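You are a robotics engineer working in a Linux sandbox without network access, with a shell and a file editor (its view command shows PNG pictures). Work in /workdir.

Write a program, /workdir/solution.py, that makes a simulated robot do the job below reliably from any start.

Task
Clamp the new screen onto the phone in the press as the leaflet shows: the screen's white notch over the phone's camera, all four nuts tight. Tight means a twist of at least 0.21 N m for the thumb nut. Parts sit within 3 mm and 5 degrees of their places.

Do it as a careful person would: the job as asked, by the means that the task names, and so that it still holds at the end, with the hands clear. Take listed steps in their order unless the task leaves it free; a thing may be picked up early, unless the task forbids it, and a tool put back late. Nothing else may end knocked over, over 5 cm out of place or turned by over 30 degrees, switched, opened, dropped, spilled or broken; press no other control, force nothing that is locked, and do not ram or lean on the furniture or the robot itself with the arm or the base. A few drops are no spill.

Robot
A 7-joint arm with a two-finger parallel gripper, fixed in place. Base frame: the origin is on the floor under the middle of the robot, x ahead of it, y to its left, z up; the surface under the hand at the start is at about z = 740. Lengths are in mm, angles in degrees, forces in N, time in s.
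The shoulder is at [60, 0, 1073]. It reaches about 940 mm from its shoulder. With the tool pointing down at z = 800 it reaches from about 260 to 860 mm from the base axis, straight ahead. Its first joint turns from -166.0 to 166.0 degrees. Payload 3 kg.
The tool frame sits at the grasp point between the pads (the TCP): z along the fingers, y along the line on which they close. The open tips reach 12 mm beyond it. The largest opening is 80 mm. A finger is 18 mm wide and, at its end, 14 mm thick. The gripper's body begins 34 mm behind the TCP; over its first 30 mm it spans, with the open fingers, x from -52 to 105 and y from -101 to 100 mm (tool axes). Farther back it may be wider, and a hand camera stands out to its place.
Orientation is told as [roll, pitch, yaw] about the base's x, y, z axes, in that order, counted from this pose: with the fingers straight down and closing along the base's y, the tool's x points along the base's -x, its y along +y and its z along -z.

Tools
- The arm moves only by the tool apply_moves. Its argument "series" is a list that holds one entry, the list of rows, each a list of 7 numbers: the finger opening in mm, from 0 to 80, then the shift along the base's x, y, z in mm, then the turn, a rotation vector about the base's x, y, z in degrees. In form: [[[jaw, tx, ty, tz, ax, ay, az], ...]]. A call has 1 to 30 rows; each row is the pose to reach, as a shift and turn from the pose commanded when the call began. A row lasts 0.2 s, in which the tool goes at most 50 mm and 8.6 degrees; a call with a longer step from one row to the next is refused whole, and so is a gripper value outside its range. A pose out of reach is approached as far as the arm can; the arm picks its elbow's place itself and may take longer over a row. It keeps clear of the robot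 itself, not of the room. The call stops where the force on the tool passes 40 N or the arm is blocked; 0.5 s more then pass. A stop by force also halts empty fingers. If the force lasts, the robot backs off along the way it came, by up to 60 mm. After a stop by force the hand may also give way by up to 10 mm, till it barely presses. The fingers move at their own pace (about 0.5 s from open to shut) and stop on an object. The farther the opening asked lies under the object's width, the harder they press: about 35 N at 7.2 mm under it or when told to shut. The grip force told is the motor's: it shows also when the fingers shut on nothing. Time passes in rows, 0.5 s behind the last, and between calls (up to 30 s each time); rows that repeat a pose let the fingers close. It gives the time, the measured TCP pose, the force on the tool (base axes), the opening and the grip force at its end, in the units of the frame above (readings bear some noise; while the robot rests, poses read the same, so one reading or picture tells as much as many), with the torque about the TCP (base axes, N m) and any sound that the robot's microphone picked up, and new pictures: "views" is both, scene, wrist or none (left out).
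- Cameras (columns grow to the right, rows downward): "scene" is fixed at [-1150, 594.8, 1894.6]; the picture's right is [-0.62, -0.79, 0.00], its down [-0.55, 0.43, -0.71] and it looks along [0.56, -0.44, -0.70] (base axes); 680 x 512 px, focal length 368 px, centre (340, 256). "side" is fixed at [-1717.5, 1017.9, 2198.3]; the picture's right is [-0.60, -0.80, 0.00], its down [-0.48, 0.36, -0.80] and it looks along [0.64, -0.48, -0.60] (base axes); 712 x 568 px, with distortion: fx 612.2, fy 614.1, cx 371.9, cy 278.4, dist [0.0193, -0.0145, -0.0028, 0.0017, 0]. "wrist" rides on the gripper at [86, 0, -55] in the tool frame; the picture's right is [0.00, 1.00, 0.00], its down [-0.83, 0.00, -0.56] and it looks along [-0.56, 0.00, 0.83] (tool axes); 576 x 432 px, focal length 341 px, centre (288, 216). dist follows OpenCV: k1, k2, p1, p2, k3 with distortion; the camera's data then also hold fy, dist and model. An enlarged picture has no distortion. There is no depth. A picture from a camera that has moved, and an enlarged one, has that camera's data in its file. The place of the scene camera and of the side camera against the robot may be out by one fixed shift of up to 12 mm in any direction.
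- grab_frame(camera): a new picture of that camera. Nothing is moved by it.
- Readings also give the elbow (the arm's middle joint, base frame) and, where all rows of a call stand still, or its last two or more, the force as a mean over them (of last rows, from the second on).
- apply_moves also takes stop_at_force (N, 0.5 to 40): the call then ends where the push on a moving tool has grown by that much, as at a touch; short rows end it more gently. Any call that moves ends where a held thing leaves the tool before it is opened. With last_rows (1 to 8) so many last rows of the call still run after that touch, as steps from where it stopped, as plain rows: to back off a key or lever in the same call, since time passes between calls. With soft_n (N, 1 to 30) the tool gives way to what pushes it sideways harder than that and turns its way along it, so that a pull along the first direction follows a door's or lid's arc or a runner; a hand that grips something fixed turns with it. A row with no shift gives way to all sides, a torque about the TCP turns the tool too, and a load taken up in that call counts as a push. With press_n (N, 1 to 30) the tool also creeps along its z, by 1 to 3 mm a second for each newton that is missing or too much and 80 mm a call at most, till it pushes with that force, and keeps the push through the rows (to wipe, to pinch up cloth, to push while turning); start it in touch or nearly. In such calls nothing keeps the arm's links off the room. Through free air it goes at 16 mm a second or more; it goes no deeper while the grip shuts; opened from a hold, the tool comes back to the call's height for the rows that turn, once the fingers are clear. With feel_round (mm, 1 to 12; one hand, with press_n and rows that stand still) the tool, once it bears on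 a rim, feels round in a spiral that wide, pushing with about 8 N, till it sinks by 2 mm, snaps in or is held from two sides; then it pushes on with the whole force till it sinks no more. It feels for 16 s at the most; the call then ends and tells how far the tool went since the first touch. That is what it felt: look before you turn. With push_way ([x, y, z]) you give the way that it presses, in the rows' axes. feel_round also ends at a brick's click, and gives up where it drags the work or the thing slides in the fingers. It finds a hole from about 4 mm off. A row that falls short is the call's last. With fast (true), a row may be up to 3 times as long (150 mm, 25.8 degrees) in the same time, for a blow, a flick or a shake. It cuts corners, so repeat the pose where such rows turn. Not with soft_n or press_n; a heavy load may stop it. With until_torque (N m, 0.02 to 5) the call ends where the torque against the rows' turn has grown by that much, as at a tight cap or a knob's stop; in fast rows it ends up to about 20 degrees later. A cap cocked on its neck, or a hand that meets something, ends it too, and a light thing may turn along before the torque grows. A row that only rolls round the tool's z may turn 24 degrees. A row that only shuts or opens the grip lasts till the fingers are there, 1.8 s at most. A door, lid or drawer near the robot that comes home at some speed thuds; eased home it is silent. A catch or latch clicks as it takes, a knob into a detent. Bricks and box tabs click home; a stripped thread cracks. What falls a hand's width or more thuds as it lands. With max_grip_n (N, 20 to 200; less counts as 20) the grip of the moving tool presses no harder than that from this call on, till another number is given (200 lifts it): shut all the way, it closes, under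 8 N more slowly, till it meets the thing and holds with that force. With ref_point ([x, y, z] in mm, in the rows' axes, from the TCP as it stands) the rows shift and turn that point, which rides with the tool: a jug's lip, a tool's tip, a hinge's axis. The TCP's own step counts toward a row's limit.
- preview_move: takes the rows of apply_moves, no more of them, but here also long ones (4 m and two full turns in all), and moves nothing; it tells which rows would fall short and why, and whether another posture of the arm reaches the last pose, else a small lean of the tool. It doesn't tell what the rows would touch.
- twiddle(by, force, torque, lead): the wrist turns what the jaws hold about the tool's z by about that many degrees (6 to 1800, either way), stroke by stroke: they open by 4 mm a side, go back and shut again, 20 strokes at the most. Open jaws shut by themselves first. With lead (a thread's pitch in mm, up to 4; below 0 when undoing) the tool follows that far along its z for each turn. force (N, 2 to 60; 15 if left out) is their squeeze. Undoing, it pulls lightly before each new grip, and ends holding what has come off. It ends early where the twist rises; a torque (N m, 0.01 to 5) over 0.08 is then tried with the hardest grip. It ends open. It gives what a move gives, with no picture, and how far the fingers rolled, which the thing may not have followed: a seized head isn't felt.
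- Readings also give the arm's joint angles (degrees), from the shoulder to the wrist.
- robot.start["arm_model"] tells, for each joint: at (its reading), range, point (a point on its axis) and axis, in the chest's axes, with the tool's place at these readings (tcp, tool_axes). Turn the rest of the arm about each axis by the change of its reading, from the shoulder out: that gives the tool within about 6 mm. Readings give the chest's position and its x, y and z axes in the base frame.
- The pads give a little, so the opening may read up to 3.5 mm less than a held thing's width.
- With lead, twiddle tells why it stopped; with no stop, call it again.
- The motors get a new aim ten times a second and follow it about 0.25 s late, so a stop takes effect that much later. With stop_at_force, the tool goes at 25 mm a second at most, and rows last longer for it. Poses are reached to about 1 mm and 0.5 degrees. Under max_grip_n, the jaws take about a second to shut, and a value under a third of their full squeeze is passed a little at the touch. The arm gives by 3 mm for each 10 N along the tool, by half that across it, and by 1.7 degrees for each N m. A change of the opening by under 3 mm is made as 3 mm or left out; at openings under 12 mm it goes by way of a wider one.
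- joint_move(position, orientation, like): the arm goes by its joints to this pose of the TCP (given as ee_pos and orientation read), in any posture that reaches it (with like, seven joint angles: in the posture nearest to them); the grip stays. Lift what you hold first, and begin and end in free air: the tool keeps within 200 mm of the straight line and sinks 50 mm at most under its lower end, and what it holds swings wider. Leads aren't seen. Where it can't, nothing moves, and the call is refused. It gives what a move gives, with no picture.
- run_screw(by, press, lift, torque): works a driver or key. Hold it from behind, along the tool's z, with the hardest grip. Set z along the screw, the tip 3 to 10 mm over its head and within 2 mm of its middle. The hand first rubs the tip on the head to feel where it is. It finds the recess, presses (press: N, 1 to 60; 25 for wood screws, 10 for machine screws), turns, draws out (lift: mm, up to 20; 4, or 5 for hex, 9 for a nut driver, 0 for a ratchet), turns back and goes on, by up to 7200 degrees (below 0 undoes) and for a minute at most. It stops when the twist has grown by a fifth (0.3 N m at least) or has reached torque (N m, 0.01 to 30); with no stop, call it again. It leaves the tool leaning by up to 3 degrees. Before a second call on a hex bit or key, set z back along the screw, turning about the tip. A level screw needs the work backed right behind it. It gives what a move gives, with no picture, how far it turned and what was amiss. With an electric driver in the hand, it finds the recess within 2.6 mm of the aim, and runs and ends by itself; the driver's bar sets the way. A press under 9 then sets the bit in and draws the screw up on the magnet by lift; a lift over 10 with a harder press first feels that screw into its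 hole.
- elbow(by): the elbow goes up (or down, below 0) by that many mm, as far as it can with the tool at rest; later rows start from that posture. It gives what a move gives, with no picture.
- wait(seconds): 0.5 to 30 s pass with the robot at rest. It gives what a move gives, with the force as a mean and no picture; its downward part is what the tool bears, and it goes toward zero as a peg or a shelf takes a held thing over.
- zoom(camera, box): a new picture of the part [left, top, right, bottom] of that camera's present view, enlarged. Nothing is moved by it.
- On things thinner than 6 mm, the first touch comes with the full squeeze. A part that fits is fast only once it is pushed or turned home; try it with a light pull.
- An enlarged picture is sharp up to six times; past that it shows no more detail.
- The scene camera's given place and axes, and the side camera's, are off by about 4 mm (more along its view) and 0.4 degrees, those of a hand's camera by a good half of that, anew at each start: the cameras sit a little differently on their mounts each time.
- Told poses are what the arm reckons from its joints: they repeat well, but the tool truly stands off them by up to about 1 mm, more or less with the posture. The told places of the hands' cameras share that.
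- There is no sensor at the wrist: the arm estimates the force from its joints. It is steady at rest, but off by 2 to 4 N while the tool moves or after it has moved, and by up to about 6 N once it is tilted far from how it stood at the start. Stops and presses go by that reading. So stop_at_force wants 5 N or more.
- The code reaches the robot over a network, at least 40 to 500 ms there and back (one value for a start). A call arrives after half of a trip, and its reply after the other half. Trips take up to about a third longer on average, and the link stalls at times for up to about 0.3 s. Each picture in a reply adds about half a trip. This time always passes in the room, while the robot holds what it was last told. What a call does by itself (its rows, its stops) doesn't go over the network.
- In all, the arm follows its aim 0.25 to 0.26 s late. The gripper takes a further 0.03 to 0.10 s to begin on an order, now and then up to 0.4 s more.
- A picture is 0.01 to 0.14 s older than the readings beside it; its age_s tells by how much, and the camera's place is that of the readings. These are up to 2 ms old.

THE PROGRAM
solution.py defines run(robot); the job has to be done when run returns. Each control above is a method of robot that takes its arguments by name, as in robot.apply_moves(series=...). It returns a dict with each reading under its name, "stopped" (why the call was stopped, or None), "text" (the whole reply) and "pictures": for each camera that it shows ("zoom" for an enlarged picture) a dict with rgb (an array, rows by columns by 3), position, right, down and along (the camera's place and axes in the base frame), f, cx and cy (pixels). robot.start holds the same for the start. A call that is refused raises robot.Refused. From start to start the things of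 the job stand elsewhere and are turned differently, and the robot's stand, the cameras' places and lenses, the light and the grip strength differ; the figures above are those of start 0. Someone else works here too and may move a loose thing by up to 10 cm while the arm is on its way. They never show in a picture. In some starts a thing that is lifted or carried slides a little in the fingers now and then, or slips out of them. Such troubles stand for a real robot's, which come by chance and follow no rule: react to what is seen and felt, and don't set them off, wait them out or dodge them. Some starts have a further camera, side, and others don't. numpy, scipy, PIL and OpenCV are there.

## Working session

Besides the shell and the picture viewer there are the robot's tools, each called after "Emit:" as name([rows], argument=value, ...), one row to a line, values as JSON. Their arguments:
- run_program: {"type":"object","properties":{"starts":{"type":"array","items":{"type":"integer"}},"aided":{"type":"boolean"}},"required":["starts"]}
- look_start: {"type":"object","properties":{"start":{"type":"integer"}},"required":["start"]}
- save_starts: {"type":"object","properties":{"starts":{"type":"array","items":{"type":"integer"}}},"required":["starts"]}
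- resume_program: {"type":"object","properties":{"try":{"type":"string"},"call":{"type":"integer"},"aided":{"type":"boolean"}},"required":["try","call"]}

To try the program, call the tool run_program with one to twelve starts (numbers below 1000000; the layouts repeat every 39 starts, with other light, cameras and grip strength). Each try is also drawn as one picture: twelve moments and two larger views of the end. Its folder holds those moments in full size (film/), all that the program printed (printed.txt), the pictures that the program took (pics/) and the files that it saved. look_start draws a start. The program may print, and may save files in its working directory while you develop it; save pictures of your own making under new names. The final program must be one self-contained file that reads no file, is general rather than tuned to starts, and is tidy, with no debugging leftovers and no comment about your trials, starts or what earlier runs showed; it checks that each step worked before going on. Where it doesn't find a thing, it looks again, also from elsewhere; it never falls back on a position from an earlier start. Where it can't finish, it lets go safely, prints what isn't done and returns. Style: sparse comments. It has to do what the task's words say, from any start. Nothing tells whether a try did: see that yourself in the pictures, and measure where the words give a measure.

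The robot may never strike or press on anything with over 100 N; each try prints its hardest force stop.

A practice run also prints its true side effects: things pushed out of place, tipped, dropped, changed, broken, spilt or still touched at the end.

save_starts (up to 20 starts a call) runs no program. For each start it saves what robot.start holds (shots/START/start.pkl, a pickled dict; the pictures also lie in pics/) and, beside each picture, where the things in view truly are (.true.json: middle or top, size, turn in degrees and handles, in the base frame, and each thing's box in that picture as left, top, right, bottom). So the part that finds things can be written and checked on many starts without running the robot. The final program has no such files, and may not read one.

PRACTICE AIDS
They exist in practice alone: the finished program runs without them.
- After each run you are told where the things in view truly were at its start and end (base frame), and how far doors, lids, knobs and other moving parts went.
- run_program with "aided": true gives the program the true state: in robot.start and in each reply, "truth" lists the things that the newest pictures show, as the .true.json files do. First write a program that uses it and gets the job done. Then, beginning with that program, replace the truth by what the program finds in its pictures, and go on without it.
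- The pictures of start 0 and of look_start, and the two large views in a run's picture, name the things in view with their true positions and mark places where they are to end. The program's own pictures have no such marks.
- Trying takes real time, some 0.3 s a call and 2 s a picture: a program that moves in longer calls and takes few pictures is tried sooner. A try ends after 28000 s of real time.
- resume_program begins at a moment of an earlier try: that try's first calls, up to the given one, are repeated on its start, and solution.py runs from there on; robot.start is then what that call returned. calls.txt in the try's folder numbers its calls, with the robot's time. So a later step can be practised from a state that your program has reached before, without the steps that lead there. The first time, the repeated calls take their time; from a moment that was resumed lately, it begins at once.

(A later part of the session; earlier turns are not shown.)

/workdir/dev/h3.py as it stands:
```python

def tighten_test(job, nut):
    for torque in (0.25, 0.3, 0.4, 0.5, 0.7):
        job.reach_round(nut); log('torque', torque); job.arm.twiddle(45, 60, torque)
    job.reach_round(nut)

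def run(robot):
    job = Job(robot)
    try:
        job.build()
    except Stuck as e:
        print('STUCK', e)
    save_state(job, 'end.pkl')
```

View /workdir/tmp/m.png

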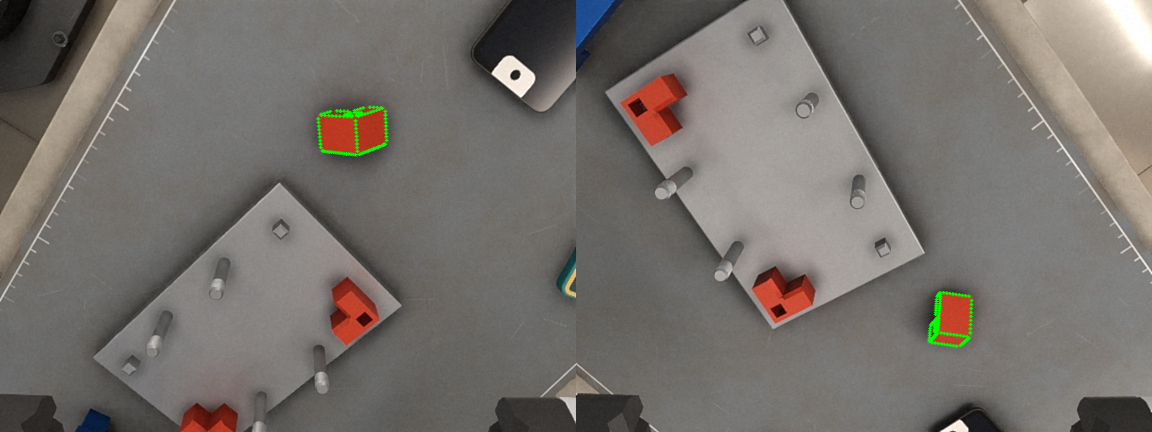

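```bash
cd /workdir && wc -l src/*.py dev/hooks.py dev/h3.py && cat src/a_geometry.py
```

```text
  313 src/a_geometry.py
  375 src/b_vision.py
  130 src/c_arm.py
  143 src/d_plan.py
  597 src/e_job.py
   62 dev/hooks.py
   13 dev/h3.py
 1633 total
"""Builds the screen press as its leaflet shows: guides, phone, screen, pad, bridges, nuts.

Parts are found by fitting edge models to pictures from the wrist camera. Lengths are in mm,
angles in degrees, and poses are 4 x 4 matrices in the base frame.
"""
from collections import namedtuple
from functools import cached_property
from itertools import product

import cv2
import numpy as np
from scipy import fft, ndimage
from scipy.spatial import ConvexHull
from scipy.spatial.transform import Rotation

BENCH_Z = 740.0
SHOULDER = np.array([60.0, 0.0, 1073.0])
DOWN = np.diag([-1.0, 1.0, -1.0])
QUADRANTS = ((1, 1), (-1, -1), (-1, 1), (1, -1))


class Stuck(Exception):
    """The job cannot go on."""


class Mishap(Exception):
    """A step did not work and is to be tried again."""


# Poses

def turn(x=0.0, y=0.0, z=0.0):
    return Rotation.from_rotvec([x, y, z], degrees=True).as_matrix()


def pose(at=(0, 0, 0), axes=None, yaw=0.0):
    result = np.eye(4)
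    result[:3, :3] = turn(z=yaw) @ (np.eye(3) if axes is None else axes)
    result[:3, 3] = at
    return result


def inverse(frame):
    return pose(-frame[:3, 3] @ frame[:3, :3], frame[:3, :3].T)


def apply(frame, points):
    return np.asarray(points, float) @ frame[:3, :3].T + frame[:3, 3]


def shifted(frame, shift):
    return pose(frame[:3, 3] + shift, frame[:3, :3])


def raised(frame, height):
    return shifted(frame, (0, 0, height))


def nudged(frame, change, axes, pivot):
    """Shifts a pose and turns it about a pivot; the change is told along the given axes."""
    spin = turn(*(axes @ change[3:]))
    return pose(spin @ (frame[:3, 3] - pivot) + pivot + axes @ change[:3], spin @ frame[:3, :3])


def rotvec(axes):
    return Rotation.from_matrix(axes).as_rotvec(degrees=True)


def change_to(end, start):
    """The shift and the rotation vector that lead from one pose to another."""
    return np.r_[end[:3, 3] - start[:3, 3], rotvec(end[:3, :3] @ start[:3, :3].T)]


def apart(a, b):
    """Distance and angle between two poses."""
    return np.linalg.norm(change_to(a, b).reshape(2, 3), axis=1)


def bearing(vector):
    return np.degrees(np.arctan2(vector[1], vector[0]))


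def tilt(frame):
    return np.degrees(np.arccos(np.clip(frame[2, 2], -1, 1)))


def wrap(angle, low=-180.0):
    return (angle - low) % 360 + low


# Models of the parts

def line(a, b, gap):
    """Samples of a straight edge, as rows of point and direction."""
    a, b = np.array(a, float), np.array(b, float)
    length = np.linalg.norm(b - a)
    count = max(1, round(length / gap) - 1)
    share = np.arange(1, count + 1)[:, None] / (count + 1)
    return np.c_[a + share * (b - a), np.tile((b - a) / length, (count, 1))]


def chain(corners, z, gap):
    return np.vstack([line((*a, z), (*b, z), gap) for a, b in zip(corners, corners[1:])])


def oblong(x, y, z, half_x, half_y, gap, corner=0.0):
    sides = [line((x + corner - half_x, y + s * half_y, z), (x - corner + half_x, y + s * half_y, z), gap)
             for s in (1, -1)]
    ends = [line((x + s * half_x, y + corner - half_y, z), (x + s * half_x, y - corner + half_y, z), gap)
            for s in (1, -1)]
    return np.vstack(sides + ends)


def circle(x, y, z, radius, count):
    angle = np.arange(count) * 2 * np.pi / count
    cos, sin, zero = np.cos(angle), np.sin(angle), np.zeros(count)
    return np.c_[x + radius * cos, y + radius * sin, z + zero, -sin, cos, zero]


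def uprights(corners, low, high, gap):
    return np.vstack([line((*corner, low), (*corner, high), gap) for corner in corners])


def moved_edges(frame, edges):
    return np.c_[apply(frame, edges[:, :3]), edges[:, 3:] @ frame[:3, :3].T]


def block(xs, ys, zs):
    return np.array(list(product(xs, ys, zs)), float)


def drum(x, y, radius, zs):
    return np.vstack([circle(x, y, z, radius, 24)[:, :3] for z in zs])


def slab(half_x, half_y, height, corner):
    return np.vstack([drum(i * (half_x - corner), j * (half_y - corner), corner, (0, height))
                      for i, j in QUADRANTS])


def faces_of(solid):
    """Planes of a convex solid, as rows of outward normal and offset."""
    return np.unique(ConvexHull(solid).equations.round(4), axis=0)


def skin_of(solid, gap):
    """Points spread over the surface of a convex solid."""
    points = []
    for a, b, c in solid[ConvexHull(solid).simplices]:
        count = int(max(map(np.linalg.norm, (b - a, c - a, c - b))) / gap) + 1
        i, j = np.triu_indices(count + 1)
        points.append(a + (np.outer(i, b - a) + np.outer(count - j, c - a)) / count)
    points = np.vstack(points)
    return points[np.unique((points / gap).round(), axis=0, return_index=True)[1]]


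class Shape:
    """A kind of thing, standing on z = 0: its convex solids and the edges that show in pictures."""

    def __init__(self, name, solids, edges, outline_z, period=360, colour=None, gap=2.0):
        self.name, self.solids, self.edges = name, solids, np.vstack(edges)
        self.outline_z, self.period, self.colour, self.gap = outline_z, period, colour, gap
        self.faces = [faces_of(solid) for solid in solids]
        corners = np.vstack(solids)
        self.corners = block(*zip(corners.min(0), corners.max(0)))
        self.middle = self.corners.mean(0)
        self.height = corners[:, 2].max()
        self.radius = np.linalg.norm((corners - self.middle)[:, :2], axis=1).max()

    @cached_property
    def skin(self):
        return np.vstack([skin_of(solid, self.gap) for solid in self.solids])


def is_red(r, g, b):
    return (r > 1.5 * g) & (r > 1.5 * b)


def is_blue(r, g, b):
    return (b > 1.9 * r) & (b > 1.25 * g)


def is_yellow(r, g, b):
    return (r > 1.7 * b) & (g > 1.6 * b) & (r < 1.5 * g)


def guide_shape():
    arm = np.vstack([block((-13, 0), (0, 13), (0, 16.5)), block((-13, 0), (2.2, 13), (20,))])
    half = np.vstack([
        chain([(13, 13), (-13, 13), (-13, 2.2), (0, 2.2)], 20, 1.5),
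        chain([(13, 13), (-13, 13), (-13, 0), (0, 0)], 0, 2.5),
        chain([(10.25, 10.25), (2.75, 10.25), (2.75, 2.75)], 20, 1.0),
        chain([(10.25, 10.25), (2.75, 10.25), (2.75, 2.75)], 0, 1.5),
        chain([(-13, 0), (0, 0)], 16.5, 2.5),
        uprights([(-13, 13)], 0, 20, 2.0), uprights([(-13, 0)], 0, 16.5, 2.0)])
    return Shape("corner guide", [block((0, 13), (0, 13), (0, 20)), arm, arm[:, [1, 0, 2]]],
                 [half, half[:, [1, 0, 2, 4, 3, 5]], uprights([(13, 13)], 0, 20, 2.0)], 20, colour=is_red)


def bridge_shape():
    legs = [block((s * 34, s * 50), (-8, 8), (0, 22)) for s in (1, -1)]
    edges = [oblong(0, 0, 31.9, 51.8, 10.8, 3), oblong(0, 0, 22.1, 51.9, 10.9, 5),
             uprights(product((-51.9, 51.9), (-10.9, 10.9)), 22, 32, 3)]
    for s, leg in zip((1, -1), legs):
        edges += [circle(s * 42, 0, 32, 4.7, 20), oblong(s * 42, 0, 0, 8, 8, 4), uprights(leg[::2, :2], 0, 22, 4)]
    return Shape("clamp bridge", [block((-52, 52), (-11, 11), (22, 32))] + legs, edges, 32, 180, is_blue)


def pad_shape(width):
    return Shape("press pad", [slab(60, width / 2, 10, 7)],
                 [oblong(0, 0, z, 59.8, width / 2 - 0.2, 3, 7) for z in (0.5, 9.6)], 10, 180, is_yellow)


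def base_shape():
    solids, edges = [block((-85, 85), (-55, 55), (0, PLATE))], [oblong(0, 0, 11.8, 84.6, 54.7, 4)]
    for i, j in QUADRANTS:
        x, y = PEG * (i, j)
        solids.append(np.vstack([block((x - 3.5, x + 3.5), (y - 3.5, y + 3.5), (PLATE, PEG_TOP - 2)),
                                 block((x - 2.1, x + 2.1), (y - 2.1, y + 2.1), (PEG_TOP,))]))
        edges.append(oblong(x, y, PEG_TOP, 2.13, 2.13, 1.0))
        x, y = STUD * (i, j)
        solids.append(np.vstack([drum(x, y, 4, (PLATE, STUD_TOP - 1.5)), drum(x, y, 3, (STUD_TOP,))]))
        edges.append(circle(x, y, STUD_TOP, 2.96, 20))
    return Shape("press base", solids, edges, PLATE, 180)


def with_parts(shape, parts):
    """The shape with the parts as one; they are posed in its frame."""
    return Shape(shape.name, shape.solids + [apply(part.pose, solid) for part in parts for solid in part.shape.solids],
                 [shape.edges] + [moved_edges(part.pose, part.shape.edges[::2]) for part in parts], shape.outline_z)


def leaflet_shape():
    lean = pose((0, 0, -2), turn(x=61))
    edges = np.vstack([oblong(0, 150, 0, 210, 150, 12), oblong(0, 137, 0, 202, 129, 12)])
    return Shape("leaflet", [apply(lean, block((-210, 210), (0, 300), (-3, 0)))],
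                 [moved_edges(lean, edges)], 0, gap=12.0)


PLATE, PEG_TOP, STUD_TOP, THREAD_PITCH = 12.0, 23.0, 54.0, 1.25
PEG, STUD = np.array([67.1, 35.1]), np.array([26.0, 42.0])
MAT_SIZE, MAT_HEIGHT, REST_HEIGHT = np.array([429.0, 174.5]), 6.0, 8.0

GUIDE, PAD, BRIDGE, BASE, LEAFLET = guide_shape(), pad_shape(56), bridge_shape(), base_shape(), leaflet_shape()
PHONE = Shape("phone", [slab(60, 28, 9, 7)], [
    oblong(0, 0, 9, 58.05, 26.05, 4, 6), oblong(0, 0, 9, 55.5, 23.45, 4, 4),
    oblong(-11.5, 0, 9, 30.2, 19.85, 3, 2), oblong(45.9, 0, 9, 8.8, 11.45, 1.5, 4),
    circle(45.8, 0, 9, 5.75, 20)], 9)
SCREEN = Shape("screen", [slab(60, 28, 2, 7)], [
    oblong(0, 0, 1.3, 60, 28, 3, 7), circle(52.2, 0, 2, 2.7, 16), chain([(45.9, -7), (45.9, 7)], 2, 0.8),
    chain([(50, 11), (59, 11), (59, -11), (50, -11)], 2, 0.8)], 1.5)
NUT = Shape("thumb nut", [drum(0, 0, 14, (0, 15))],
            [circle(0, 0, z, radius, 40) for z in (0, 15) for radius in (4.3, 14)], 15, 0)
RESTS = Shape("screen rests", [block((-30, 30), (-16, 16), (-REST_HEIGHT, 0))], [np.empty((0, 6))], 0)
MAT = Shape("mat", [block(*zip(-MAT_SIZE, MAT_SIZE), (-MAT_HEIGHT, 0))], [oblong(0, 0, 0, *MAT_SIZE, 8, 8)],
            0, 180, gap=50.0)


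class Thing:
    def __init__(self, shape, frame, match=1.0):
        self.shape, self.pose, self.match = shape, frame, match

    @property
    def merit(self):
        """The match, less a little for lying tipped over, which is the less likely."""
        return self.match - 0.04 * (self.pose[2, 2] < 0.7)

    @property
    def middle(self):
        return apply(self.pose, self.shape.middle)

    @property
    def corners(self):
        return apply(self.pose, self.shape.corners)

    @property
    def skin(self):
        return apply(self.pose, self.shape.skin)

    @property
    def bottom(self):
        return apply(self.pose, np.vstack(self.shape.solids))[:, 2].min()

    def resembles(self, other):
        """Tells whether the two lie much alike, leaving aside turns that change nothing."""
        axes = (self.pose[:3, :3] * other.pose[:3, :3]).sum(0)
        along = {0: 1, 180: abs(axes[0]), 360: axes[0]}[self.shape.period]
        return np.linalg.norm(self.middle - other.middle) < 4 and min(along, axes[2]) > 0.97

    def overlaps(self, other, margin):
        cores = np.vstack([0.75 * solid + 0.25 * solid.mean(0) for solid in self.shape.solids]
                          + [solid.mean(0) for solid in self.shape.solids if margin > 0])
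        points = apply(inverse(other.pose) @ self.pose, cores)
        return any(((points @ faces[:, :3].T + faces[:, 3]).max(1) < margin).any() for faces in other.shape.faces)

    def clashes(self, other):
        twin = self.shape is other.shape and np.linalg.norm(self.middle - other.middle) < 12
        return twin or self.overlaps(other, 1) or other.overlaps(self, 1)


def off_mat(mat, points, margin=0.0):
    return (np.abs(apply(inverse(mat.pose), points)[:, :2]) > MAT_SIZE + margin).any(1)


def hand_blocks(jaw):
    """Boxes round the fingers, the hand, its camera and the wrist, in the tool frame."""
    boxes = [((-22, 22), (-102, 102), (-70, -34)), ((-32, 32), (-102, 102), (-115, -70)),
             ((-53, -30), (-17, 17), (-83, -45)), ((75, 109), (-14, 14), (-83, -48)),
             ((-55, 55), (-90, 90), (-230, -115))]
    for side in (1, -1):
        for half, near, far, zs in ((9, 0, 14.5, (-6, 12)), (10.5, 5, 21, (-16, -6)), (10.5, 5, 26, (-34, -16))):
            boxes.append(((-half, half), sorted((side * (jaw / 2 + near), side * (jaw / 2 + far))), zs))
    return np.array(boxes, float)
```

```bash
cd /workdir && cat src/b_vision.py
```

```text
# Pictures

FIXED = 1e-3  # as a spread: this coordinate is known


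class View:
    """A picture, with the hand as it stood then; mount is the correction to the camera's told pose."""

    def __init__(self, picture, tool, jaw, mount=np.eye(4)):
        axes = np.array([picture["right"], picture["down"], picture["along"]]).T
        self.told = pose(picture["position"], Rotation.from_matrix(axes).as_matrix())
        self.rgb, self.focus = picture["rgb"], picture["f"]
        self.centre = np.array([picture["cx"], picture["cy"]]) - 0.5
        self.size = np.array(self.rgb.shape[1::-1])
        self.tool, self.mount = tool, mount
        self.fingers = [block(*box) for box in hand_blocks(jaw)[5:]]
        self.finger_faces = [faces_of(finger) for finger in self.fingers]
        self.tones = {}

    @property
    def camera(self):
        return self.told @ self.mount

    def project(self, points):
        local = apply(inverse(self.camera), points)
        depth = np.maximum(local[..., 2], 1e-3)
        return local[..., :2] / depth[..., None] * self.focus + self.centre, depth

    def holds(self, pixels, margin):
        return ((pixels > margin) & (pixels < self.size - 1 - margin)).all(-1)

    def tone(self, blur):
        """The picture on a log scale, so that edges count alike in light and shade."""
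        level = max(0, round(2 * np.log2(blur / 0.7)))
        if level not in self.tones:
            tone = 150 * np.log(self.rgb.astype(np.float32) + 40)
            self.tones[level] = cv2.GaussianBlur(tone, (0, 0), 0.7 * 2 ** (level / 2))
        return self.tones[level]

    def clear_of(self, solids, margin):
        """A mask of the pixels that lie more than the margin away from the solids."""
        mask = np.ones(self.rgb.shape[:2], np.uint8)
        for solid in solids:
            pixels = self.project(solid)[0].clip(-9999, 9999)
            cv2.fillConvexPoly(mask, cv2.convexHull(pixels.astype(np.int32)), 0)
        return cv2.erode(mask, np.ones((2 * margin + 1,) * 2, np.uint8), borderValue=0)

    @cached_property
    def free_of_fingers(self):
        return self.clear_of([apply(self.tool, finger) for finger in self.fingers], 10)

    def shows(self, thing):
        pixels = self.project(thing.corners)[0]
        return self.holds(pixels, 0).all() and sample(self.free_of_fingers, pixels[None]).all()

    def sees(self, thing, others=()):
        """Tells which of a thing's edge samples are in the picture and hidden by nothing."""
        points, eye = apply(thing.pose, thing.shape.edges[:, :3]), self.camera[:3, 3]
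        seen = self.holds(self.project(points)[0], 4)
        covers = [(thing.pose, thing.shape.faces, -0.45), (self.tool, self.finger_faces, 1.5)]
        covers += [(other.pose, other.shape.faces, 0.5) for other in others if other is not thing]
        for frame, solids, margin in covers:
            back = inverse(frame)
            start, end = apply(back, points), apply(back, eye)
            for faces in solids:
                seen &= ~pierces(start, end, faces, margin)
        return seen


def pierces(start, end, faces, margin):
    """Tells which lines from the start points to the end point pass through a convex solid."""
    here = start @ faces[:, :3].T + faces[:, 3] - margin
    slope = (end - start) @ faces[:, :3].T + 1e-9
    share = -here / slope
    return np.where(slope < 0, share, 0).max(1).clip(0) < np.where(slope > 0, share, 1).min(1)


def sample(image, pixels):
    pixels = pixels.astype(np.float32)
    return cv2.remap(image, pixels[..., 0], pixels[..., 1], cv2.INTER_LINEAR, borderMode=cv2.BORDER_REPLICATE)


class Trace:
    """How strongly the picture changes across each visible edge sample, within reach of it."""

    def __init__(self, view, thing, others, reach):
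        edges = thing.shape.edges[view.sees(thing, others)]
        self.view, self.points = view, apply(thing.pose, edges[:, :3])
        if len(edges) == 0:
            return
        pixels, depth = view.project(self.points)
        along = view.project(self.points + 0.01 * edges[:, 3:] @ thing.pose[:3, :3].T)[0] - pixels
        along /= np.linalg.norm(along, axis=1)[:, None] + 1e-12
        across = along[:, ::-1] * (1, -1)
        self.pixel = np.median(depth) / view.focus
        stride = max(0.5, reach / self.pixel / 14)
        self.step, self.half = stride * self.pixel, 14
        scan = pixels[:, None] + across[:, None] * (np.arange(-15, 16) * stride)[:, None]
        side = along[:, None] * 2.5 * stride
        left, middle, right = (sample(view.tone(stride), scan + k * side) for k in (-1, 0, 1))
        mean = (left + middle + right) / 3
        change = np.linalg.norm(mean[:, 2:] - mean[:, :-2], axis=2)
        self.change = np.maximum(change - 0.3 * np.linalg.norm(right - left, axis=2)[:, 1:-1], 0)
        self.change *= view.holds(scan[:, 1:-1], 1)
        self.strength = self.change ** 2 / (self.change ** 2 + (2.5 + 2 * np.percentile(change, 30)) ** 2)
        # How far a sample moves across its edge, as the picture shows it, when it is shifted by 1 mm.
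        inward = -(across * (pixels - view.centre)).sum(1) / view.focus
        self.gain = np.c_[across, inward] @ view.camera[:3, :3].T * (np.median(depth) / depth)[:, None]

    def slopes(self, axes, pivot):
        return np.c_[self.gain @ axes, np.radians(np.cross(self.points - pivot, self.gain)) @ axes]

    def score(self, offsets, blur):
        ridge = ndimage.gaussian_filter1d(self.strength, blur, axis=1, mode="constant")
        ridge -= ndimage.gaussian_filter1d(self.strength, 2 * blur + 3, axis=1, mode="nearest") / 2
        index = np.rint(offsets / self.step + self.half).astype(int).clip(0, 2 * self.half)
        return ridge[np.arange(len(ridge)), index].sum(-1)

    def nearest(self, width):
        """The offset of the likeliest edge at each sample, and how far it can be trusted."""
        a, b, c = self.change[:, :-2], self.change[:, 1:-1], self.change[:, 2:]
        offsets = np.arange(1 - self.half, self.half) + (a - c) / np.minimum(2 * (a - 2 * b + c), -1e-6)
        offsets *= self.step
        strength = self.strength[:, 1:-1] * ((b > a) & (b >= c))
        best = np.arange(len(b)), np.argmax(strength * b ** 0.3 / (1 + (offsets / width) ** 2), 1)
        return offsets[best], strength[best] * (strength[best] > 0.4)


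def traces(views, thing, others, reach):
    found = (Trace(view, thing, others, reach) for view in views)
    return [trace for trace in found if len(trace.points) >= 10]


def fit(thing, views, spread, others=(), axes=np.eye(3)):
    """Moves a model onto the pictures' edges; spread tells how far it may be off along the axes."""
    spread, pivot = np.array(spread, float), thing.middle
    random = np.random.default_rng(0)
    change, scale = np.zeros(6), 1.0
    reach = 2.2 * np.hypot(spread[:3].max(), np.radians(spread[3:].max()) * thing.shape.radius)
    moved = Thing(thing.shape, thing.pose, 0.0)
    others = [other for other in others if other is not thing]
    while reach * scale > 1.5:
        found = traces(views, moved, others, reach * scale)
        if not found:
            return moved
        slopes = [trace.slopes(axes, moved.middle) for trace in found]
        count = sum(map(len, slopes))
        tries = random.normal(size=(1500, 6)) * spread * scale
        for blur in (1.6, 1.1, 0.8, 0.6):
            score = sum(trace.score(tries @ slope.T, blur) for trace, slope in zip(found, slopes)) / count
            score -= 0.002 * (((change + tries) / spread) ** 2).sum(1)
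            best = tries[np.argsort(-score)[:30]]
            tries = np.repeat(best, 20, 0) + random.normal(size=(600, 6)) * spread * scale * blur / 6
            tries[0] = best[0]
        change += best[0]
        moved.pose = nudged(thing.pose, change, axes, pivot)
        scale /= 2.5
    for width in (2.0, 1.2, 1.0, 1.0):
        found = traces(views, moved, others, 1.5)
        if not found:
            return moved
        normal, pull, hits = np.diag(spread ** -2.0), -change / spread ** 2, []
        for trace in found:
            near = max(0.2, 0.7 * trace.pixel)
            offsets, trust = trace.nearest(width * near)
            slope = trace.slopes(axes, moved.middle)
            weight = trust / (1 + (offsets / (width * near)) ** 2) ** 2 / near ** 2
            normal += slope.T * weight @ slope
            pull += slope.T * weight @ offsets
            hits.append((trust > 0) & (np.abs(offsets) < 2 * near))
        change += np.linalg.solve(normal, pull)
        moved.pose = nudged(thing.pose, change, axes, pivot)
    hits = np.concatenate(hits)
    moved.match = hits.sum() / max(len(hits), min(0.25 * len(thing.shape.edges), 70))
    return moved


def recognise(guess, views, others, floor, even):
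    """Fits a part near a guess; it may also lie the other way round or, on an uneven floor, lean."""
    shape, spread = guess.shape, [3, 3, 1.5, FIXED, FIXED, 4]
    flat = pose(guess.middle, yaw=bearing(guess.pose[:3, 0])) @ pose(-shape.middle)
    if even and flat[2, 3] < floor + 4:
        flat[2, 3], spread[2] = floor, 0.15
    ways = [pose(yaw=yaw) for yaw in ((0, 180) if shape in (PHONE, SCREEN) else (0,))]
    level, leaning = best_of(fit(Thing(shape, flat @ way), views, spread, others) for way in ways), []
    if tilt(guess.pose) > 2:
        if shape is GUIDE:
            ways.append(pose((0, 0, shape.height), turn(x=180), 90))
        leaning = [fit(Thing(shape, guess.pose @ way), views, (2, 2, 2, 3, 3, 3), others) for way in ways]
    if not even and 0.35 < level.match < 0.92 and all(thing.match < level.match + 0.06 for thing in leaning):
        lean = np.degrees(np.arctan(MAT_HEIGHT / shape.radius))
        frames = [nudged(level.pose, np.r_[0, 0, -1, turn(z=way) @ (lean, 0, 0)], np.eye(3), level.middle)
                  for way in range(0, 360, 60)]
        leaning += [fit(Thing(shape, frame), views, (4, 4, 3, *[lean / 2.5] * 3), others) for frame in frames]
    best = best_of([level] + [thing for thing in leaning
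                              if thing.match > max(level.match + 0.06, 0.65) and thing.bottom > floor - 6])
    sight = np.mean([view.camera[:3, 3] for view in views], 0) - best.middle
    return Thing(shape, shifted(best.pose, sight / sight[2] * max(0, floor - 0.5 - best.bottom)),
                 best.match * (best.match > 0.55 and genuine(best, views)))


def genuine(thing, views):
    """Tells whether a part has its kind's colour; the screen has to be told from the phone by its plain face."""
    if thing.shape is SCREEN:
        frames = [thing.pose @ pose((0, 0, SCREEN.height - PHONE.height), yaw=yaw) for yaw in (0, 180)]
        return all(fit(Thing(PHONE, frame), views, (2, 2, 2, 1, 1, 1)).match < 0.75 for frame in frames)
    if thing.shape.colour is None:
        return True
    points = apply(thing.pose, np.vstack([(solid + solid.mean(0)) / 2 for solid in thing.shape.solids]))
    return any(thing.shape.colour(*sample(view.rgb, view.project(points)[0][None])[0].T.astype(float)).mean() > 0.4
               for view in views)


def best_of(things):
    return max(things, key=lambda thing: thing.merit, default=None)


def calibrate(base, views):
    """Corrects the camera's mount, which the views share, and the base's pose together."""
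    spread = np.array([9, 9, 9, 0.02, 0.02, 9, 2, 2, 2, 0.25, 0.25, 0.25])
    start, pivot, change = base.pose, base.middle, np.zeros(12)
    sights = []
    for view in views:
        seen = fit(base, [view], (3, 3, 2, 0.3, 0.3, 1))
        if seen.match > 0.5:
            trace = Trace(view, seen, (), 1.5)
            offsets, trust = trace.nearest(0.3)
            sights.append((view, trace, apply(inverse(seen.pose), trace.points), view.camera,
                           offsets, trust / (1 + (offsets / 0.2) ** 2) ** 2))
    if len(sights) < 4:
        return False
    for _ in range(5):
        normal, pull = np.diag(spread ** -2.0), -change / spread ** 2
        for view, trace, points, camera, offsets, trust in sights:
            now = apply(camera @ inverse(view.camera) @ base.pose, points)
            miss = offsets + (trace.gain * (trace.points - now)).sum(1)
            slope = np.c_[trace.slopes(np.eye(3), base.middle), -trace.slopes(camera[:3, :3], camera[:3, 3])]
            normal += slope.T * trust @ slope
            pull += slope.T * trust @ miss
        change += np.linalg.solve(normal, pull)
        base.pose = nudged(start, change[:6], np.eye(3), pivot)
        views[0].mount[:] = pose(change[6:9], turn(*change[9:]))
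    return True


def plan_view(views, area, half, z, cell):
    """Edge directions (as doubled angles) and colours on a level patch round the area's pose."""
    xs, ys = (np.arange(-h, h, cell) for h in half)
    points = apply(area, np.stack(np.broadcast_arrays(xs, ys[:, None], 0.0), -1))
    points[..., 2] = z
    edges, colours, total = 0, 0, 1e-3
    for view in views:
        pixels, depth = view.project(points)
        usable = sample(view.free_of_fingers, pixels) * view.holds(pixels, 2) * (depth > 30)
        if not usable.any():
            continue
        usable = cv2.erode(usable.astype(np.uint8), np.ones((3, 3), np.uint8))
        weight = usable * (np.abs(view.camera[2, 3] - z) / np.linalg.norm(points - view.camera[:3, 3], axis=2)) ** 6
        tone = sample(view.tone(0.5 * cell * view.focus / np.median(depth[usable > 0]) + 0.1), pixels)
        slope = cv2.Sobel(tone, -1, 1, 0) + 1j * cv2.Sobel(tone, -1, 0, 1)
        square = (slope ** 2).sum(2)
        edges = edges + weight * square / (np.abs(square) + 40.0 ** 2)
        colours = colours + weight[..., None] * sample(view.rgb, pixels)
        total = total + weight
    return points, edges / total + np.zeros(points.shape[:2]), colours / np.atleast_3d(total) + np.zeros(points.shape)


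def candidates(shape, views, area, half, floor, count):
    """The likeliest poses of a thing that stands on the floor's height, by the outline of its top."""
    cell = float(np.clip(shape.radius / 30, 1.0, 5.0))
    points, edges, colours = plan_view(views, area, np.add(half, shape.radius), floor + shape.outline_z, cell)
    outline = shape.edges[np.abs(shape.edges[:, 2] - shape.outline_z) < 0.6]
    spectrum = fft.fft2(edges.astype(np.complex64))
    best, yaws = np.full(edges.shape, -1.0), np.zeros(edges.shape)
    for yaw in np.arange(0, shape.period or 1, np.degrees(1.5 * cell / shape.radius)):
        spin = np.exp(1j * np.radians(yaw))
        places = (outline[:, 0] + 1j * outline[:, 1]) * spin / cell
        stencil = np.zeros(edges.shape, np.complex64)
        np.add.at(stencil, (np.rint(places.imag).astype(int), np.rint(places.real).astype(int)),
                  -((outline[:, 3] + 1j * outline[:, 4]) * spin) ** 2 / len(outline))
        score = fft.ifft2(spectrum * fft.fft2(stencil).conj()).real
        yaws[score > best] = yaw
        best = np.maximum(best, score)
    if shape.colour:
        coloured = shape.colour(*colours.transpose(2, 0, 1)).astype(np.float32)
        best *= cv2.blur(coloured, (int(20 / cell),) * 2) > 0.3
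    border = int(shape.radius / cell)
    best[:border] = best[-border:] = best[:, :border] = best[:, -border:] = 0
    peaks = np.argwhere((best == ndimage.maximum_filter(best, int(min(shape.radius, 20) / cell) | 1)) & (best > 0.15))
    peaks = sorted(map(tuple, peaks), key=lambda peak: -best[peak])[:count]
    return [Thing(shape, pose((*points[peak][:2], floor), area[:3, :3], yaws[peak]), best[peak]) for peak in peaks]


class Clues:
    """The edges and the colour in a picture that no known thing accounts for."""

    def __init__(self, view, shape, others):
        self.view, tone = view, view.tone(1.0)
        slope = np.sqrt(((cv2.Sobel(tone, -1, 1, 0) + 1j * cv2.Sobel(tone, -1, 0, 1)) ** 2).sum(2))
        edges = cv2.Canny(slope.real.astype(np.int16), slope.imag.astype(np.int16), 30, 60, L2gradient=True)
        edges *= view.free_of_fingers
        for other in others:
            for edge in moved_edges(other.pose, other.shape.edges[view.sees(other, others)]):
                ends = view.project(edge[:3] + np.outer((-2, 2), edge[3:]))[0].round().astype(int)
                cv2.line(edges, *ends.tolist(), 0, 3)
        way = np.angle(slope * 1j)
        self.distances = np.array([
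            cv2.distanceTransform(((edges == 0) | (np.abs(np.sin(way - k * np.pi / 8)) > 0.33)).astype(np.uint8),
                                  cv2.DIST_L2, 3) for k in range(8)])
        self.colour = np.zeros(edges.shape, np.float32)
        if shape.colour:
            alike = [apply(other.pose, solid) for other in others if other.shape is shape for solid in shape.solids]
            coloured = shape.colour(*view.rgb.transpose(2, 0, 1).astype(float)) * view.clear_of(alike, 2)
            self.colour = cv2.GaussianBlur(coloured.astype(np.float32), (0, 0), 3)


def tumbled(shape, views, place, floor, others):
    """Rough poses of a part that may lie in any attitude near the place, by a random search."""
    random, clues = np.random.default_rng(0), [Clues(view, shape, others) for view in views]
    sparse = np.unique((shape.edges[:, :3] * 6 / shape.radius).round(), axis=0, return_index=True)[1]
    edges = shape.edges[random.permutation(sparse)[:60]]
    ways = np.array([way / np.linalg.norm(way) for way in block(*[range(-2, 3)] * 3) if np.abs(way).max() == 2])
    shown = np.array([~np.any([pierces(edges[:, :3], 300 * way, faces, -0.45) for faces in shape.faces], 0)
                      for way in ways])
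    points = (edges[:, :3] - shape.middle).T.astype(np.float32)
    directions = edges[:, 3:].T.astype(np.float32)

    def rate(middles, spins, slack):
        total = 0
        for clue in clues:
            view, back = clue.view, inverse(clue.view.camera)
            axes, at = (back[:3, :3] @ spins).astype(np.float32), apply(back, middles).astype(np.float32)
            (x, y, z), (dx, dy, dz) = ((axes @ points + at[..., None]).swapaxes(0, 1),
                                       (axes @ directions).swapaxes(0, 1))
            column, row = ((v / z * view.focus + centre).clip(0, size - 1).round().astype(int)
                           for v, centre, size in zip((x, y), view.centre.tolist(), view.size.tolist()))
            way = (np.arctan2(dy * z - y * dz, dx * z - x * dz) * (8 / np.pi)).round().astype(int) % 8
            seen = shown[(-(at[:, None] @ axes)[:, 0] @ ways.T).argmax(1)]
            near = 1 / (1 + (clue.distances[way, row, column] * z / (view.focus * slack)) ** 2)
            total = total + (near * seen).sum(1) / (seen.sum(1) + 3) + clue.colour[row, column].mean(1)
        return total * (np.abs(spins[:, 2, 2]) > 0.35 if shape in (PHONE, SCREEN, PAD) else 1)

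    def drawn(count):
        leans = random.normal(size=(count, 3)) * (1, 1, 0) * random.choice((3, 15, 40, 100), (count, 1))
        spins = (Rotation.from_rotvec(leans, degrees=True)
                 * Rotation.from_rotvec(np.outer(random.uniform(0, 7, count), (0, 0, 1)))).as_matrix()
        heights = random.uniform(-25, 50, count).clip(0) - (spins[:, 2] @ points).min(1)
        return np.c_[place[:2] + random.normal(size=(count, 2)) * 45, floor + heights], spins

    coarse, batches = 2 + shape.radius / 15, []
    for _ in range(60):
        middles, spins = drawn(5000)
        best = np.argsort(-rate(middles, spins, coarse))[:50]
        batches.append((middles[best], spins[best]))
    middles, spins = map(np.concatenate, zip(*batches))
    for slack, keep in zip(np.geomspace(coarse, 1.2, 4), (1500, 800, 500, 500)):
        score = rate(middles, spins, slack)
        for _ in range(40):
            steps = random.normal(size=(len(score), 6)) * slack * random.uniform(0.1, 1, (len(score), 1))
            moved, turned = middles + steps[:, :3], Rotation.from_rotvec(steps[:, 3:] * 1.5 / shape.radius).as_matrix() @ spins
            trial = rate(moved, turned, slack)
            better = trial > score
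            middles[better], spins[better], score[better] = moved[better], turned[better], trial[better]
        best = np.argsort(-score)[:keep]
        middles, spins = middles[best], spins[best]
    found = []
    for middle, spin in zip(middles, spins):
        if shape in (PAD, NUT) and spin[2, 2] < 0:
            spin = spin @ turn(x=180)
        thing = Thing(shape, pose(middle, spin) @ pose(-shape.middle))
        if len(found) < 15 and not any(thing.resembles(other) for other in found):
            found.append(thing)
    return found
```

```bash
cd /workdir && cat src/c_arm.py src/d_plan.py
```

```text
# The arm

CAMERA_AT, CAMERA_LEAN = np.array([86.0, 0.0, -55.0]), 34.2


def hand(at, heading, pitch=0.0):
    """A tool pose with the camera looking along the heading; pitch turns its view downward."""
    return pose(at, turn(y=pitch) @ DOWN, heading)


def twist(tool):
    """The hand's heading, counted from the direction in which the arm reaches out."""
    return wrap(bearing(-tool[:3, 0]) - bearing(tool[:3, 3] - SHOULDER), -135)


def wrist_distance(tool):
    back = SHOULDER - apply(tool, (0, 0, -207))
    axial = back @ tool[:3, 2]
    return np.hypot(axial, np.linalg.norm(back - axial * tool[:3, 2]) - 88)


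def strain(tool):
    """A cost that grows toward the limits of the arm's reach and of its last joint."""
    distance, angle = wrist_distance(tool), twist(tool)
    if not (208 < distance < 715 and -112 < angle < 202):
        return np.inf
    return (max(distance - 690, 235 - distance, 0) / 8
            + max(-75 - angle, angle - 165, 0) / 8 + abs(angle - 20) / 150)


def between(start, end, pace):
    """Poses from start to end, each within one row's step of the last."""
    ends = []
    for tool in (start, end):
        heading = bearing(tool[:3, 3] - SHOULDER) + twist(tool)
        ends.append(np.r_[tool[:3, 3], heading, rotvec(turn(z=-heading) @ tool[:3, :3] @ DOWN)])
    way = ends[1] - ends[0]
    rows = max(np.linalg.norm(way[:3]) / pace, np.hypot(way[3], 1.3 * np.linalg.norm(way[4:])) / 7.5, 1e-6)
    steps = np.r_[0.5, np.ones(int(np.ceil(rows)) - 1), 0.5] if rows > 0.5 else np.ones(1)
    states = ends[0] + np.outer(np.cumsum(steps) / steps.sum(), way)
    return [pose(state[:3], turn(*state[4:]) @ DOWN, state[3]) for state in states]


def route(stops, pace=40.0):
    return [tool for start, end in zip(stops, stops[1:]) for tool in between(start, end, pace)]


def tool_of(reply):
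    return pose(reply["ee_pos"], Rotation.from_euler("xyz", reply["orientation"], degrees=True).as_matrix() @ DOWN)


class Arm:
    """Moves to absolute poses; aim is the pose commanded last, tool the one measured."""

    def __init__(self, robot):
        wrist = robot.start["pictures"]["wrist"]
        self.robot, self.mount, self.jaw = robot, np.eye(4), 80.0
        self.lens = np.array(wrist["rgb"].shape[1::-1]), wrist["f"]
        self.note(robot.start)

    def note(self, reply, aim=None):
        self.reply, self.tool, self.width = reply, tool_of(reply), reply["gripper_width"]
        if aim is None or max(apart(aim, self.tool)) > 2:
            aim = self.tool
        self.aim = nudged(aim, 0.15 * change_to(self.tool, aim), np.eye(3), aim[:3, 3])

    def follow(self, path, **options):
        """Runs through the poses; tells whether nothing stopped the hand."""
        for first in range(0, len(path), 21):
            part = path[first:first + 21]
            rows = [[self.jaw, *change_to(tool, self.aim).tolist()] for tool in part]
            reply = self.robot.apply_moves(series=[rows], **options)
            if reply["stopped"]:
                self.note(reply, raised(part[-1], reply["ee_pos"][2] - part[-1][2, 3]))
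                return False
            self.note(reply, part[-1])
            if max(apart(self.tool, part[-1])) > 12:
                return False
        return True

    def move(self, *tools, pace=40.0, **options):
        return self.follow(route([self.aim, *tools], pace), **options)

    def creep(self, tool):
        """Moves slowly and stops at a touch."""
        return self.move(tool, pace=2.5, stop_at_force=9)

    def grip(self, jaw):
        self.jaw = float(np.clip(jaw, 0, 80))
        self.follow([self.aim] * 2)

    def press(self, force, **options):
        """Bears down where the hand stands."""
        rows = [[self.jaw, 0, 0, 0, 0, 0, 0]] * 6
        self.note(self.robot.apply_moves(series=[rows], press_n=force, push_way=[0, 0, -1], **options))

    def twiddle(self, angle, squeeze, torque):
        """Turns a nut and rises from it; tells whether the twist rose to the torque."""
        self.note(self.robot.twiddle(by=angle, force=squeeze, torque=torque, lead=THREAD_PITCH))
        self.jaw, risen = self.width, "twist" in (self.reply["stopped"] or "")
        note('text', ' | '.join(l for l in self.reply['text'].split('\n') if l.split(':')[0] not in ('t', 'elbow', 'chest position', 'chest axes', 'force', 'grasp_force', 'joint angles', 'mean force')))
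        # The last joint may have ended at a limit, where the hand's heading alone would mislead.
        unwind = np.clip((self.reply["joint angles"][6] + 45) / 15, -7.5, 7.5)
        self.follow([pose(self.aim[:3, 3] + (0, 0, min(5 * k, 30)), self.aim[:3, :3], unwind * max(k - 3, 0))
                     for k in range(1, 12)])
        return risen

    def picture(self, points=None):
        """A wrist picture, enlarged so that it just holds the points."""
        size, focus = self.lens
        low, high = np.zeros(2), size
        if points is not None:
            camera = self.tool @ pose(CAMERA_AT, turn(y=-CAMERA_LEAN) @ turn(z=90)) @ self.mount
            local = apply(inverse(camera), points)
            pixels = local[:, :2] / local[:, 2:].clip(20) * focus + size / 2
            low, high = (pixels.min(0) - 8).clip(0, size), (pixels.max(0) + 8).clip(0, size)
        half = size * max(((high - low) / size).max(), 1 / 6) / 2
        centre = ((low + high) / 2).clip(half, size - half)
        reply = self.robot.zoom(camera="wrist", box=[float(v) for v in (*(centre - half), *(centre + half))])
        note('zoom', reply)
        return View(reply["pictures"]["zoom"], self.tool, self.width, self.mount)


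def viewpoint(target, distance, heading, lean, offset):
    """The tool pose for seeing the target along a line that leans so, at an offset from the tool's axis."""
    tool = hand((0, 0, 0), heading, offset - lean)
    sight = turn(z=heading) @ turn(y=-lean) @ (0, 0, -1)
    return shifted(tool, target - distance * sight - apply(tool, CAMERA_AT))


# Planning

Grasp = namedtuple("Grasp", "tool width cost")
Plan = namedtuple("Plan", "cost grasp opening")

# For each part: where the fingertips go, the hand's heading there, and the width between them.
PINCHES = {
    GUIDE: [((0, 6.5, 5), 90, 26), ((6.5, 0, 5), 0, 26)],
    PHONE: [((x, 0, 1.8), 0, 56) for x in (0, -7, 7, -25, 25)],
    SCREEN: [((x, 0, -1.8), 0, 56) for x in (0, -7, 7, -25, 25)],
    PAD: [((x, 0, 2), 0, 56) for x in (0, -7, 7, -25, 25)],
    BRIDGE: [((x, 0, 23.8), 0, 22) for x in (0, -14, 14)],
    NUT: [((0, 0, 2.5), heading, 28) for heading in range(0, 180, 20)],
}
# For a part that lies anyhow: a point between the pads, the turn that lays y across it, and the width.
GRIPS = {
    GUIDE: [((0, 6.5, 10), turn(z=90), 26), ((6.5, 0, 10), turn(), 26), ((6.5, 6.5, 10), turn(x=90), 20)],
    BRIDGE: [((x, 0, 27), turn(), 22) for x in range(-42, 43, 21)] + [((x, 0, 16), turn(x=90), 32) for x in (-42, 42)],
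    NUT: [((0, 0, 7.5), turn(z=heading), 28) for heading in range(0, 180, 15)] + [((0, 0, 7.5), turn(x=90), 15)],
    **{shape: [((x, 0, shape.height / 2), turn(), 56) for x in range(-48, 49, 8)] for shape in (PHONE, SCREEN, PAD)},
}
# The ways in which a part stands, with the regrasps that it then takes to set it upright.
STANCES = {
    GUIDE: [(turn(), 0), (turn(x=-90), 1), (turn(y=90), 1)],
    BRIDGE: [(turn(), 0), (turn(y=90), 1), (turn(y=-90), 1), (turn(x=90), 2), (turn(x=-90), 2)],
    NUT: [(turn(), 0), (turn(x=180), 0)], PAD: [(turn(), 0), (turn(x=180), 0)],
    PHONE: [(turn(), 0)], SCREEN: [(turn(), 0)],
}
# Nothing is known of the room beyond the mat's ends, so the hand keeps within these.
FENCES = np.array(list(product((-605, 605), range(-400, 500, 20), range(0, 650, 20))), float)
REGRASP_COST = 9.0


def pinch(tips, heading, pitch):
    return hand(np.add(tips, (0, 0, 9 * np.sin(np.radians(abs(pitch))))), heading, pitch) @ pose((0, 0, -12))


def grasps(shape):
    """Ways to hold an upright part, with the tool's pose in the part's frame."""
    for (tips, heading, width), flip, pitch, spare in product(PINCHES[shape], (0, 180), range(-32, 33, 8), (0, 2.4)):
        cost = abs(pitch) / 10 + spare * 0.8 + (0 if shape is GUIDE else abs(tips[0]) / 7)
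        yield Grasp(pinch(np.add(tips, (0, 0, spare)), heading + flip, pitch), width, cost)


def odd_grasps(thing):
    """Ways to hold a part that has fallen over or leans on something."""
    itself = Space(None, [Thing(thing.shape, pose())])
    for (point, axes, width), flip, pitch, depth in product(GRIPS[thing.shape], (0, 180), range(0, 360, 9), (9, 5, 2)):
        tool = pose(point, axes) @ hand((0, 0, 0), flip, pitch) @ pose((0, 0, depth - 12))
        world = thing.pose @ tool
        if (tilt(world) > 110 and abs(world[2, 1]) < 0.65 and strain(world) < np.inf
                and itself.gaps(tool, hand_blocks(80)[:5]).min() > 3):
            yield Grasp(tool, width, 1 + (180 - tilt(world)) / 20 + (9 - depth) / 3 + abs(point[0]) / 30)


def lowest(tool, boxes):
    return tool[2, 3] + (boxes * tool[2, :3, None]).min(2).sum(1).min()


def landing(frame, tool):
    """The tool's pose for letting go of a part at the frame, with the fingertips above its foot."""
    return raised(frame @ tool, max(0.3, 0.9 - lowest(tool, hand_blocks(0)[5:])))


def stances(shape, tool, width):
    """Ways to lay down a part that is held so: the cost, its pose when let go, and its pose at rest."""
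    boxes = hand_blocks(width + 8)
    for (axes, regrasps), lean in product(STANCES[shape], range(-24, 25, 6)):
        leaning, resting = (Thing(shape, pose(axes=spin) @ pose(-shape.middle))
                            for spin in (turn(*(lean * axes @ tool[:3, 1])) @ axes, axes))
        start = raised(leaning.pose, -leaning.bottom)
        drop = max(0.3, 0.9 - lowest(start @ tool, boxes[5:]), 7 - lowest(start @ tool, boxes[:5]))
        if drop < 12 and tilt(start @ tool) > 100:
            yield (2 * REGRASP_COST * regrasps + abs(lean) / 3 + drop / 2, raised(start, drop),
                   raised(resting.pose, -resting.bottom))


class Space:
    """What the hand has to keep clear of."""

    def __init__(self, mat, things):
        self.mat = mat
        self.clouds = [thing.skin for thing in things] + ([apply(mat.pose, FENCES)] if mat else [])
        self.bounds = np.array([(cloud.min(0), cloud.max(0)) for cloud in self.clouds])

    def gaps(self, frame, boxes):
        """The distance from boxes in the frame to each thing, up to 30 mm."""
        low, high, back = boxes[:, :, 0], boxes[:, :, 1], inverse(frame)
        first, last = low.min(0) - 30, high.max(0) + 30
        extent = apply(frame, block(*zip(first, last)))
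        found = np.full(len(self.clouds), 30.0)
        for k in np.flatnonzero(((self.bounds[:, 0] < extent.max(0)) & (self.bounds[:, 1] > extent.min(0))).all(1)):
            points = apply(back, self.clouds[k])
            points = points[((points > first) & (points < last)).all(1), None]
            found[k] = np.sqrt((np.maximum(low - points, points - high).clip(0) ** 2).sum(2).min(initial=900))
        return found

    def headroom(self, tool, boxes):
        """How far the fingertips are above the mat, or above the bench beside it."""
        tips = apply(tool, np.vstack([block(*box) for box in boxes[5::3]]))
        return (tips[:, 2] + MAT_HEIGHT * off_mat(self.mat, tips, 6)).min() - self.mat.pose[2, 3]

    def cost(self, tool, jaw):
        """Grows as the hand comes near to things or to the limits of the arm."""
        boxes, cost = hand_blocks(jaw), max(strain(tool), strain(raised(tool, 50)))
        if cost == np.inf or lowest(tool, boxes[:5]) < self.mat.pose[2, 3] + 6 or self.headroom(tool, boxes) < 0:
            return np.inf
        fingers, body = self.gaps(tool, boxes[5:]), self.gaps(tool, boxes[:5])
        if fingers.min() < 0.4 or body.min() < 3:
            return np.inf
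        return cost + ((6 - fingers).clip(0) ** 2).sum() / 8 + ((12 - body).clip(0) ** 2).sum() / 20

    def taking(self, tool, width):
        """The cost of closing round a part, and the best opening for it."""
        if self.cost(tool, width + 1) == np.inf:
            return np.inf, 0
        openings = {min(width + spare, 80) for spare in (14, 8, 4)}
        return min((self.cost(tool, jaw) + 12 / (jaw - width), jaw) for jaw in openings)

    def best_grasp(self, thing, options):
        """Of the grasps, each with a cost so far, the cheapest that can be had."""
        best = Plan(np.inf, None, 0)
        for grasp, cost in sorted(options, key=lambda option: option[1]):
            if cost >= best.cost:
                break
            extra, opening = self.taking(thing.pose @ grasp.tool, grasp.width)
            if cost + extra < best.cost:
                best = Plan(cost + extra, grasp, opening)
        return best

    def seating(self, shape, tool, width, seats):
        """The cost of the best seat for a part that is held so, and that seat's number."""
        if shape is NUT and (tilt(tool) < 177 or np.hypot(*tool[:2, 3]) > 1.5 or tool[2, 3] > 20):
            return np.inf, 0
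        if tilt(tool) < 130:
            return np.inf, 0
        return min((self.cost(landing(seat, tool), width + 6), k) for k, seat in enumerate(seats))

    def room_for(self, thing):
        box = np.c_[thing.shape.corners.min(0), thing.shape.corners.max(0)]
        return self.gaps(thing.pose, box[None]).min()
```

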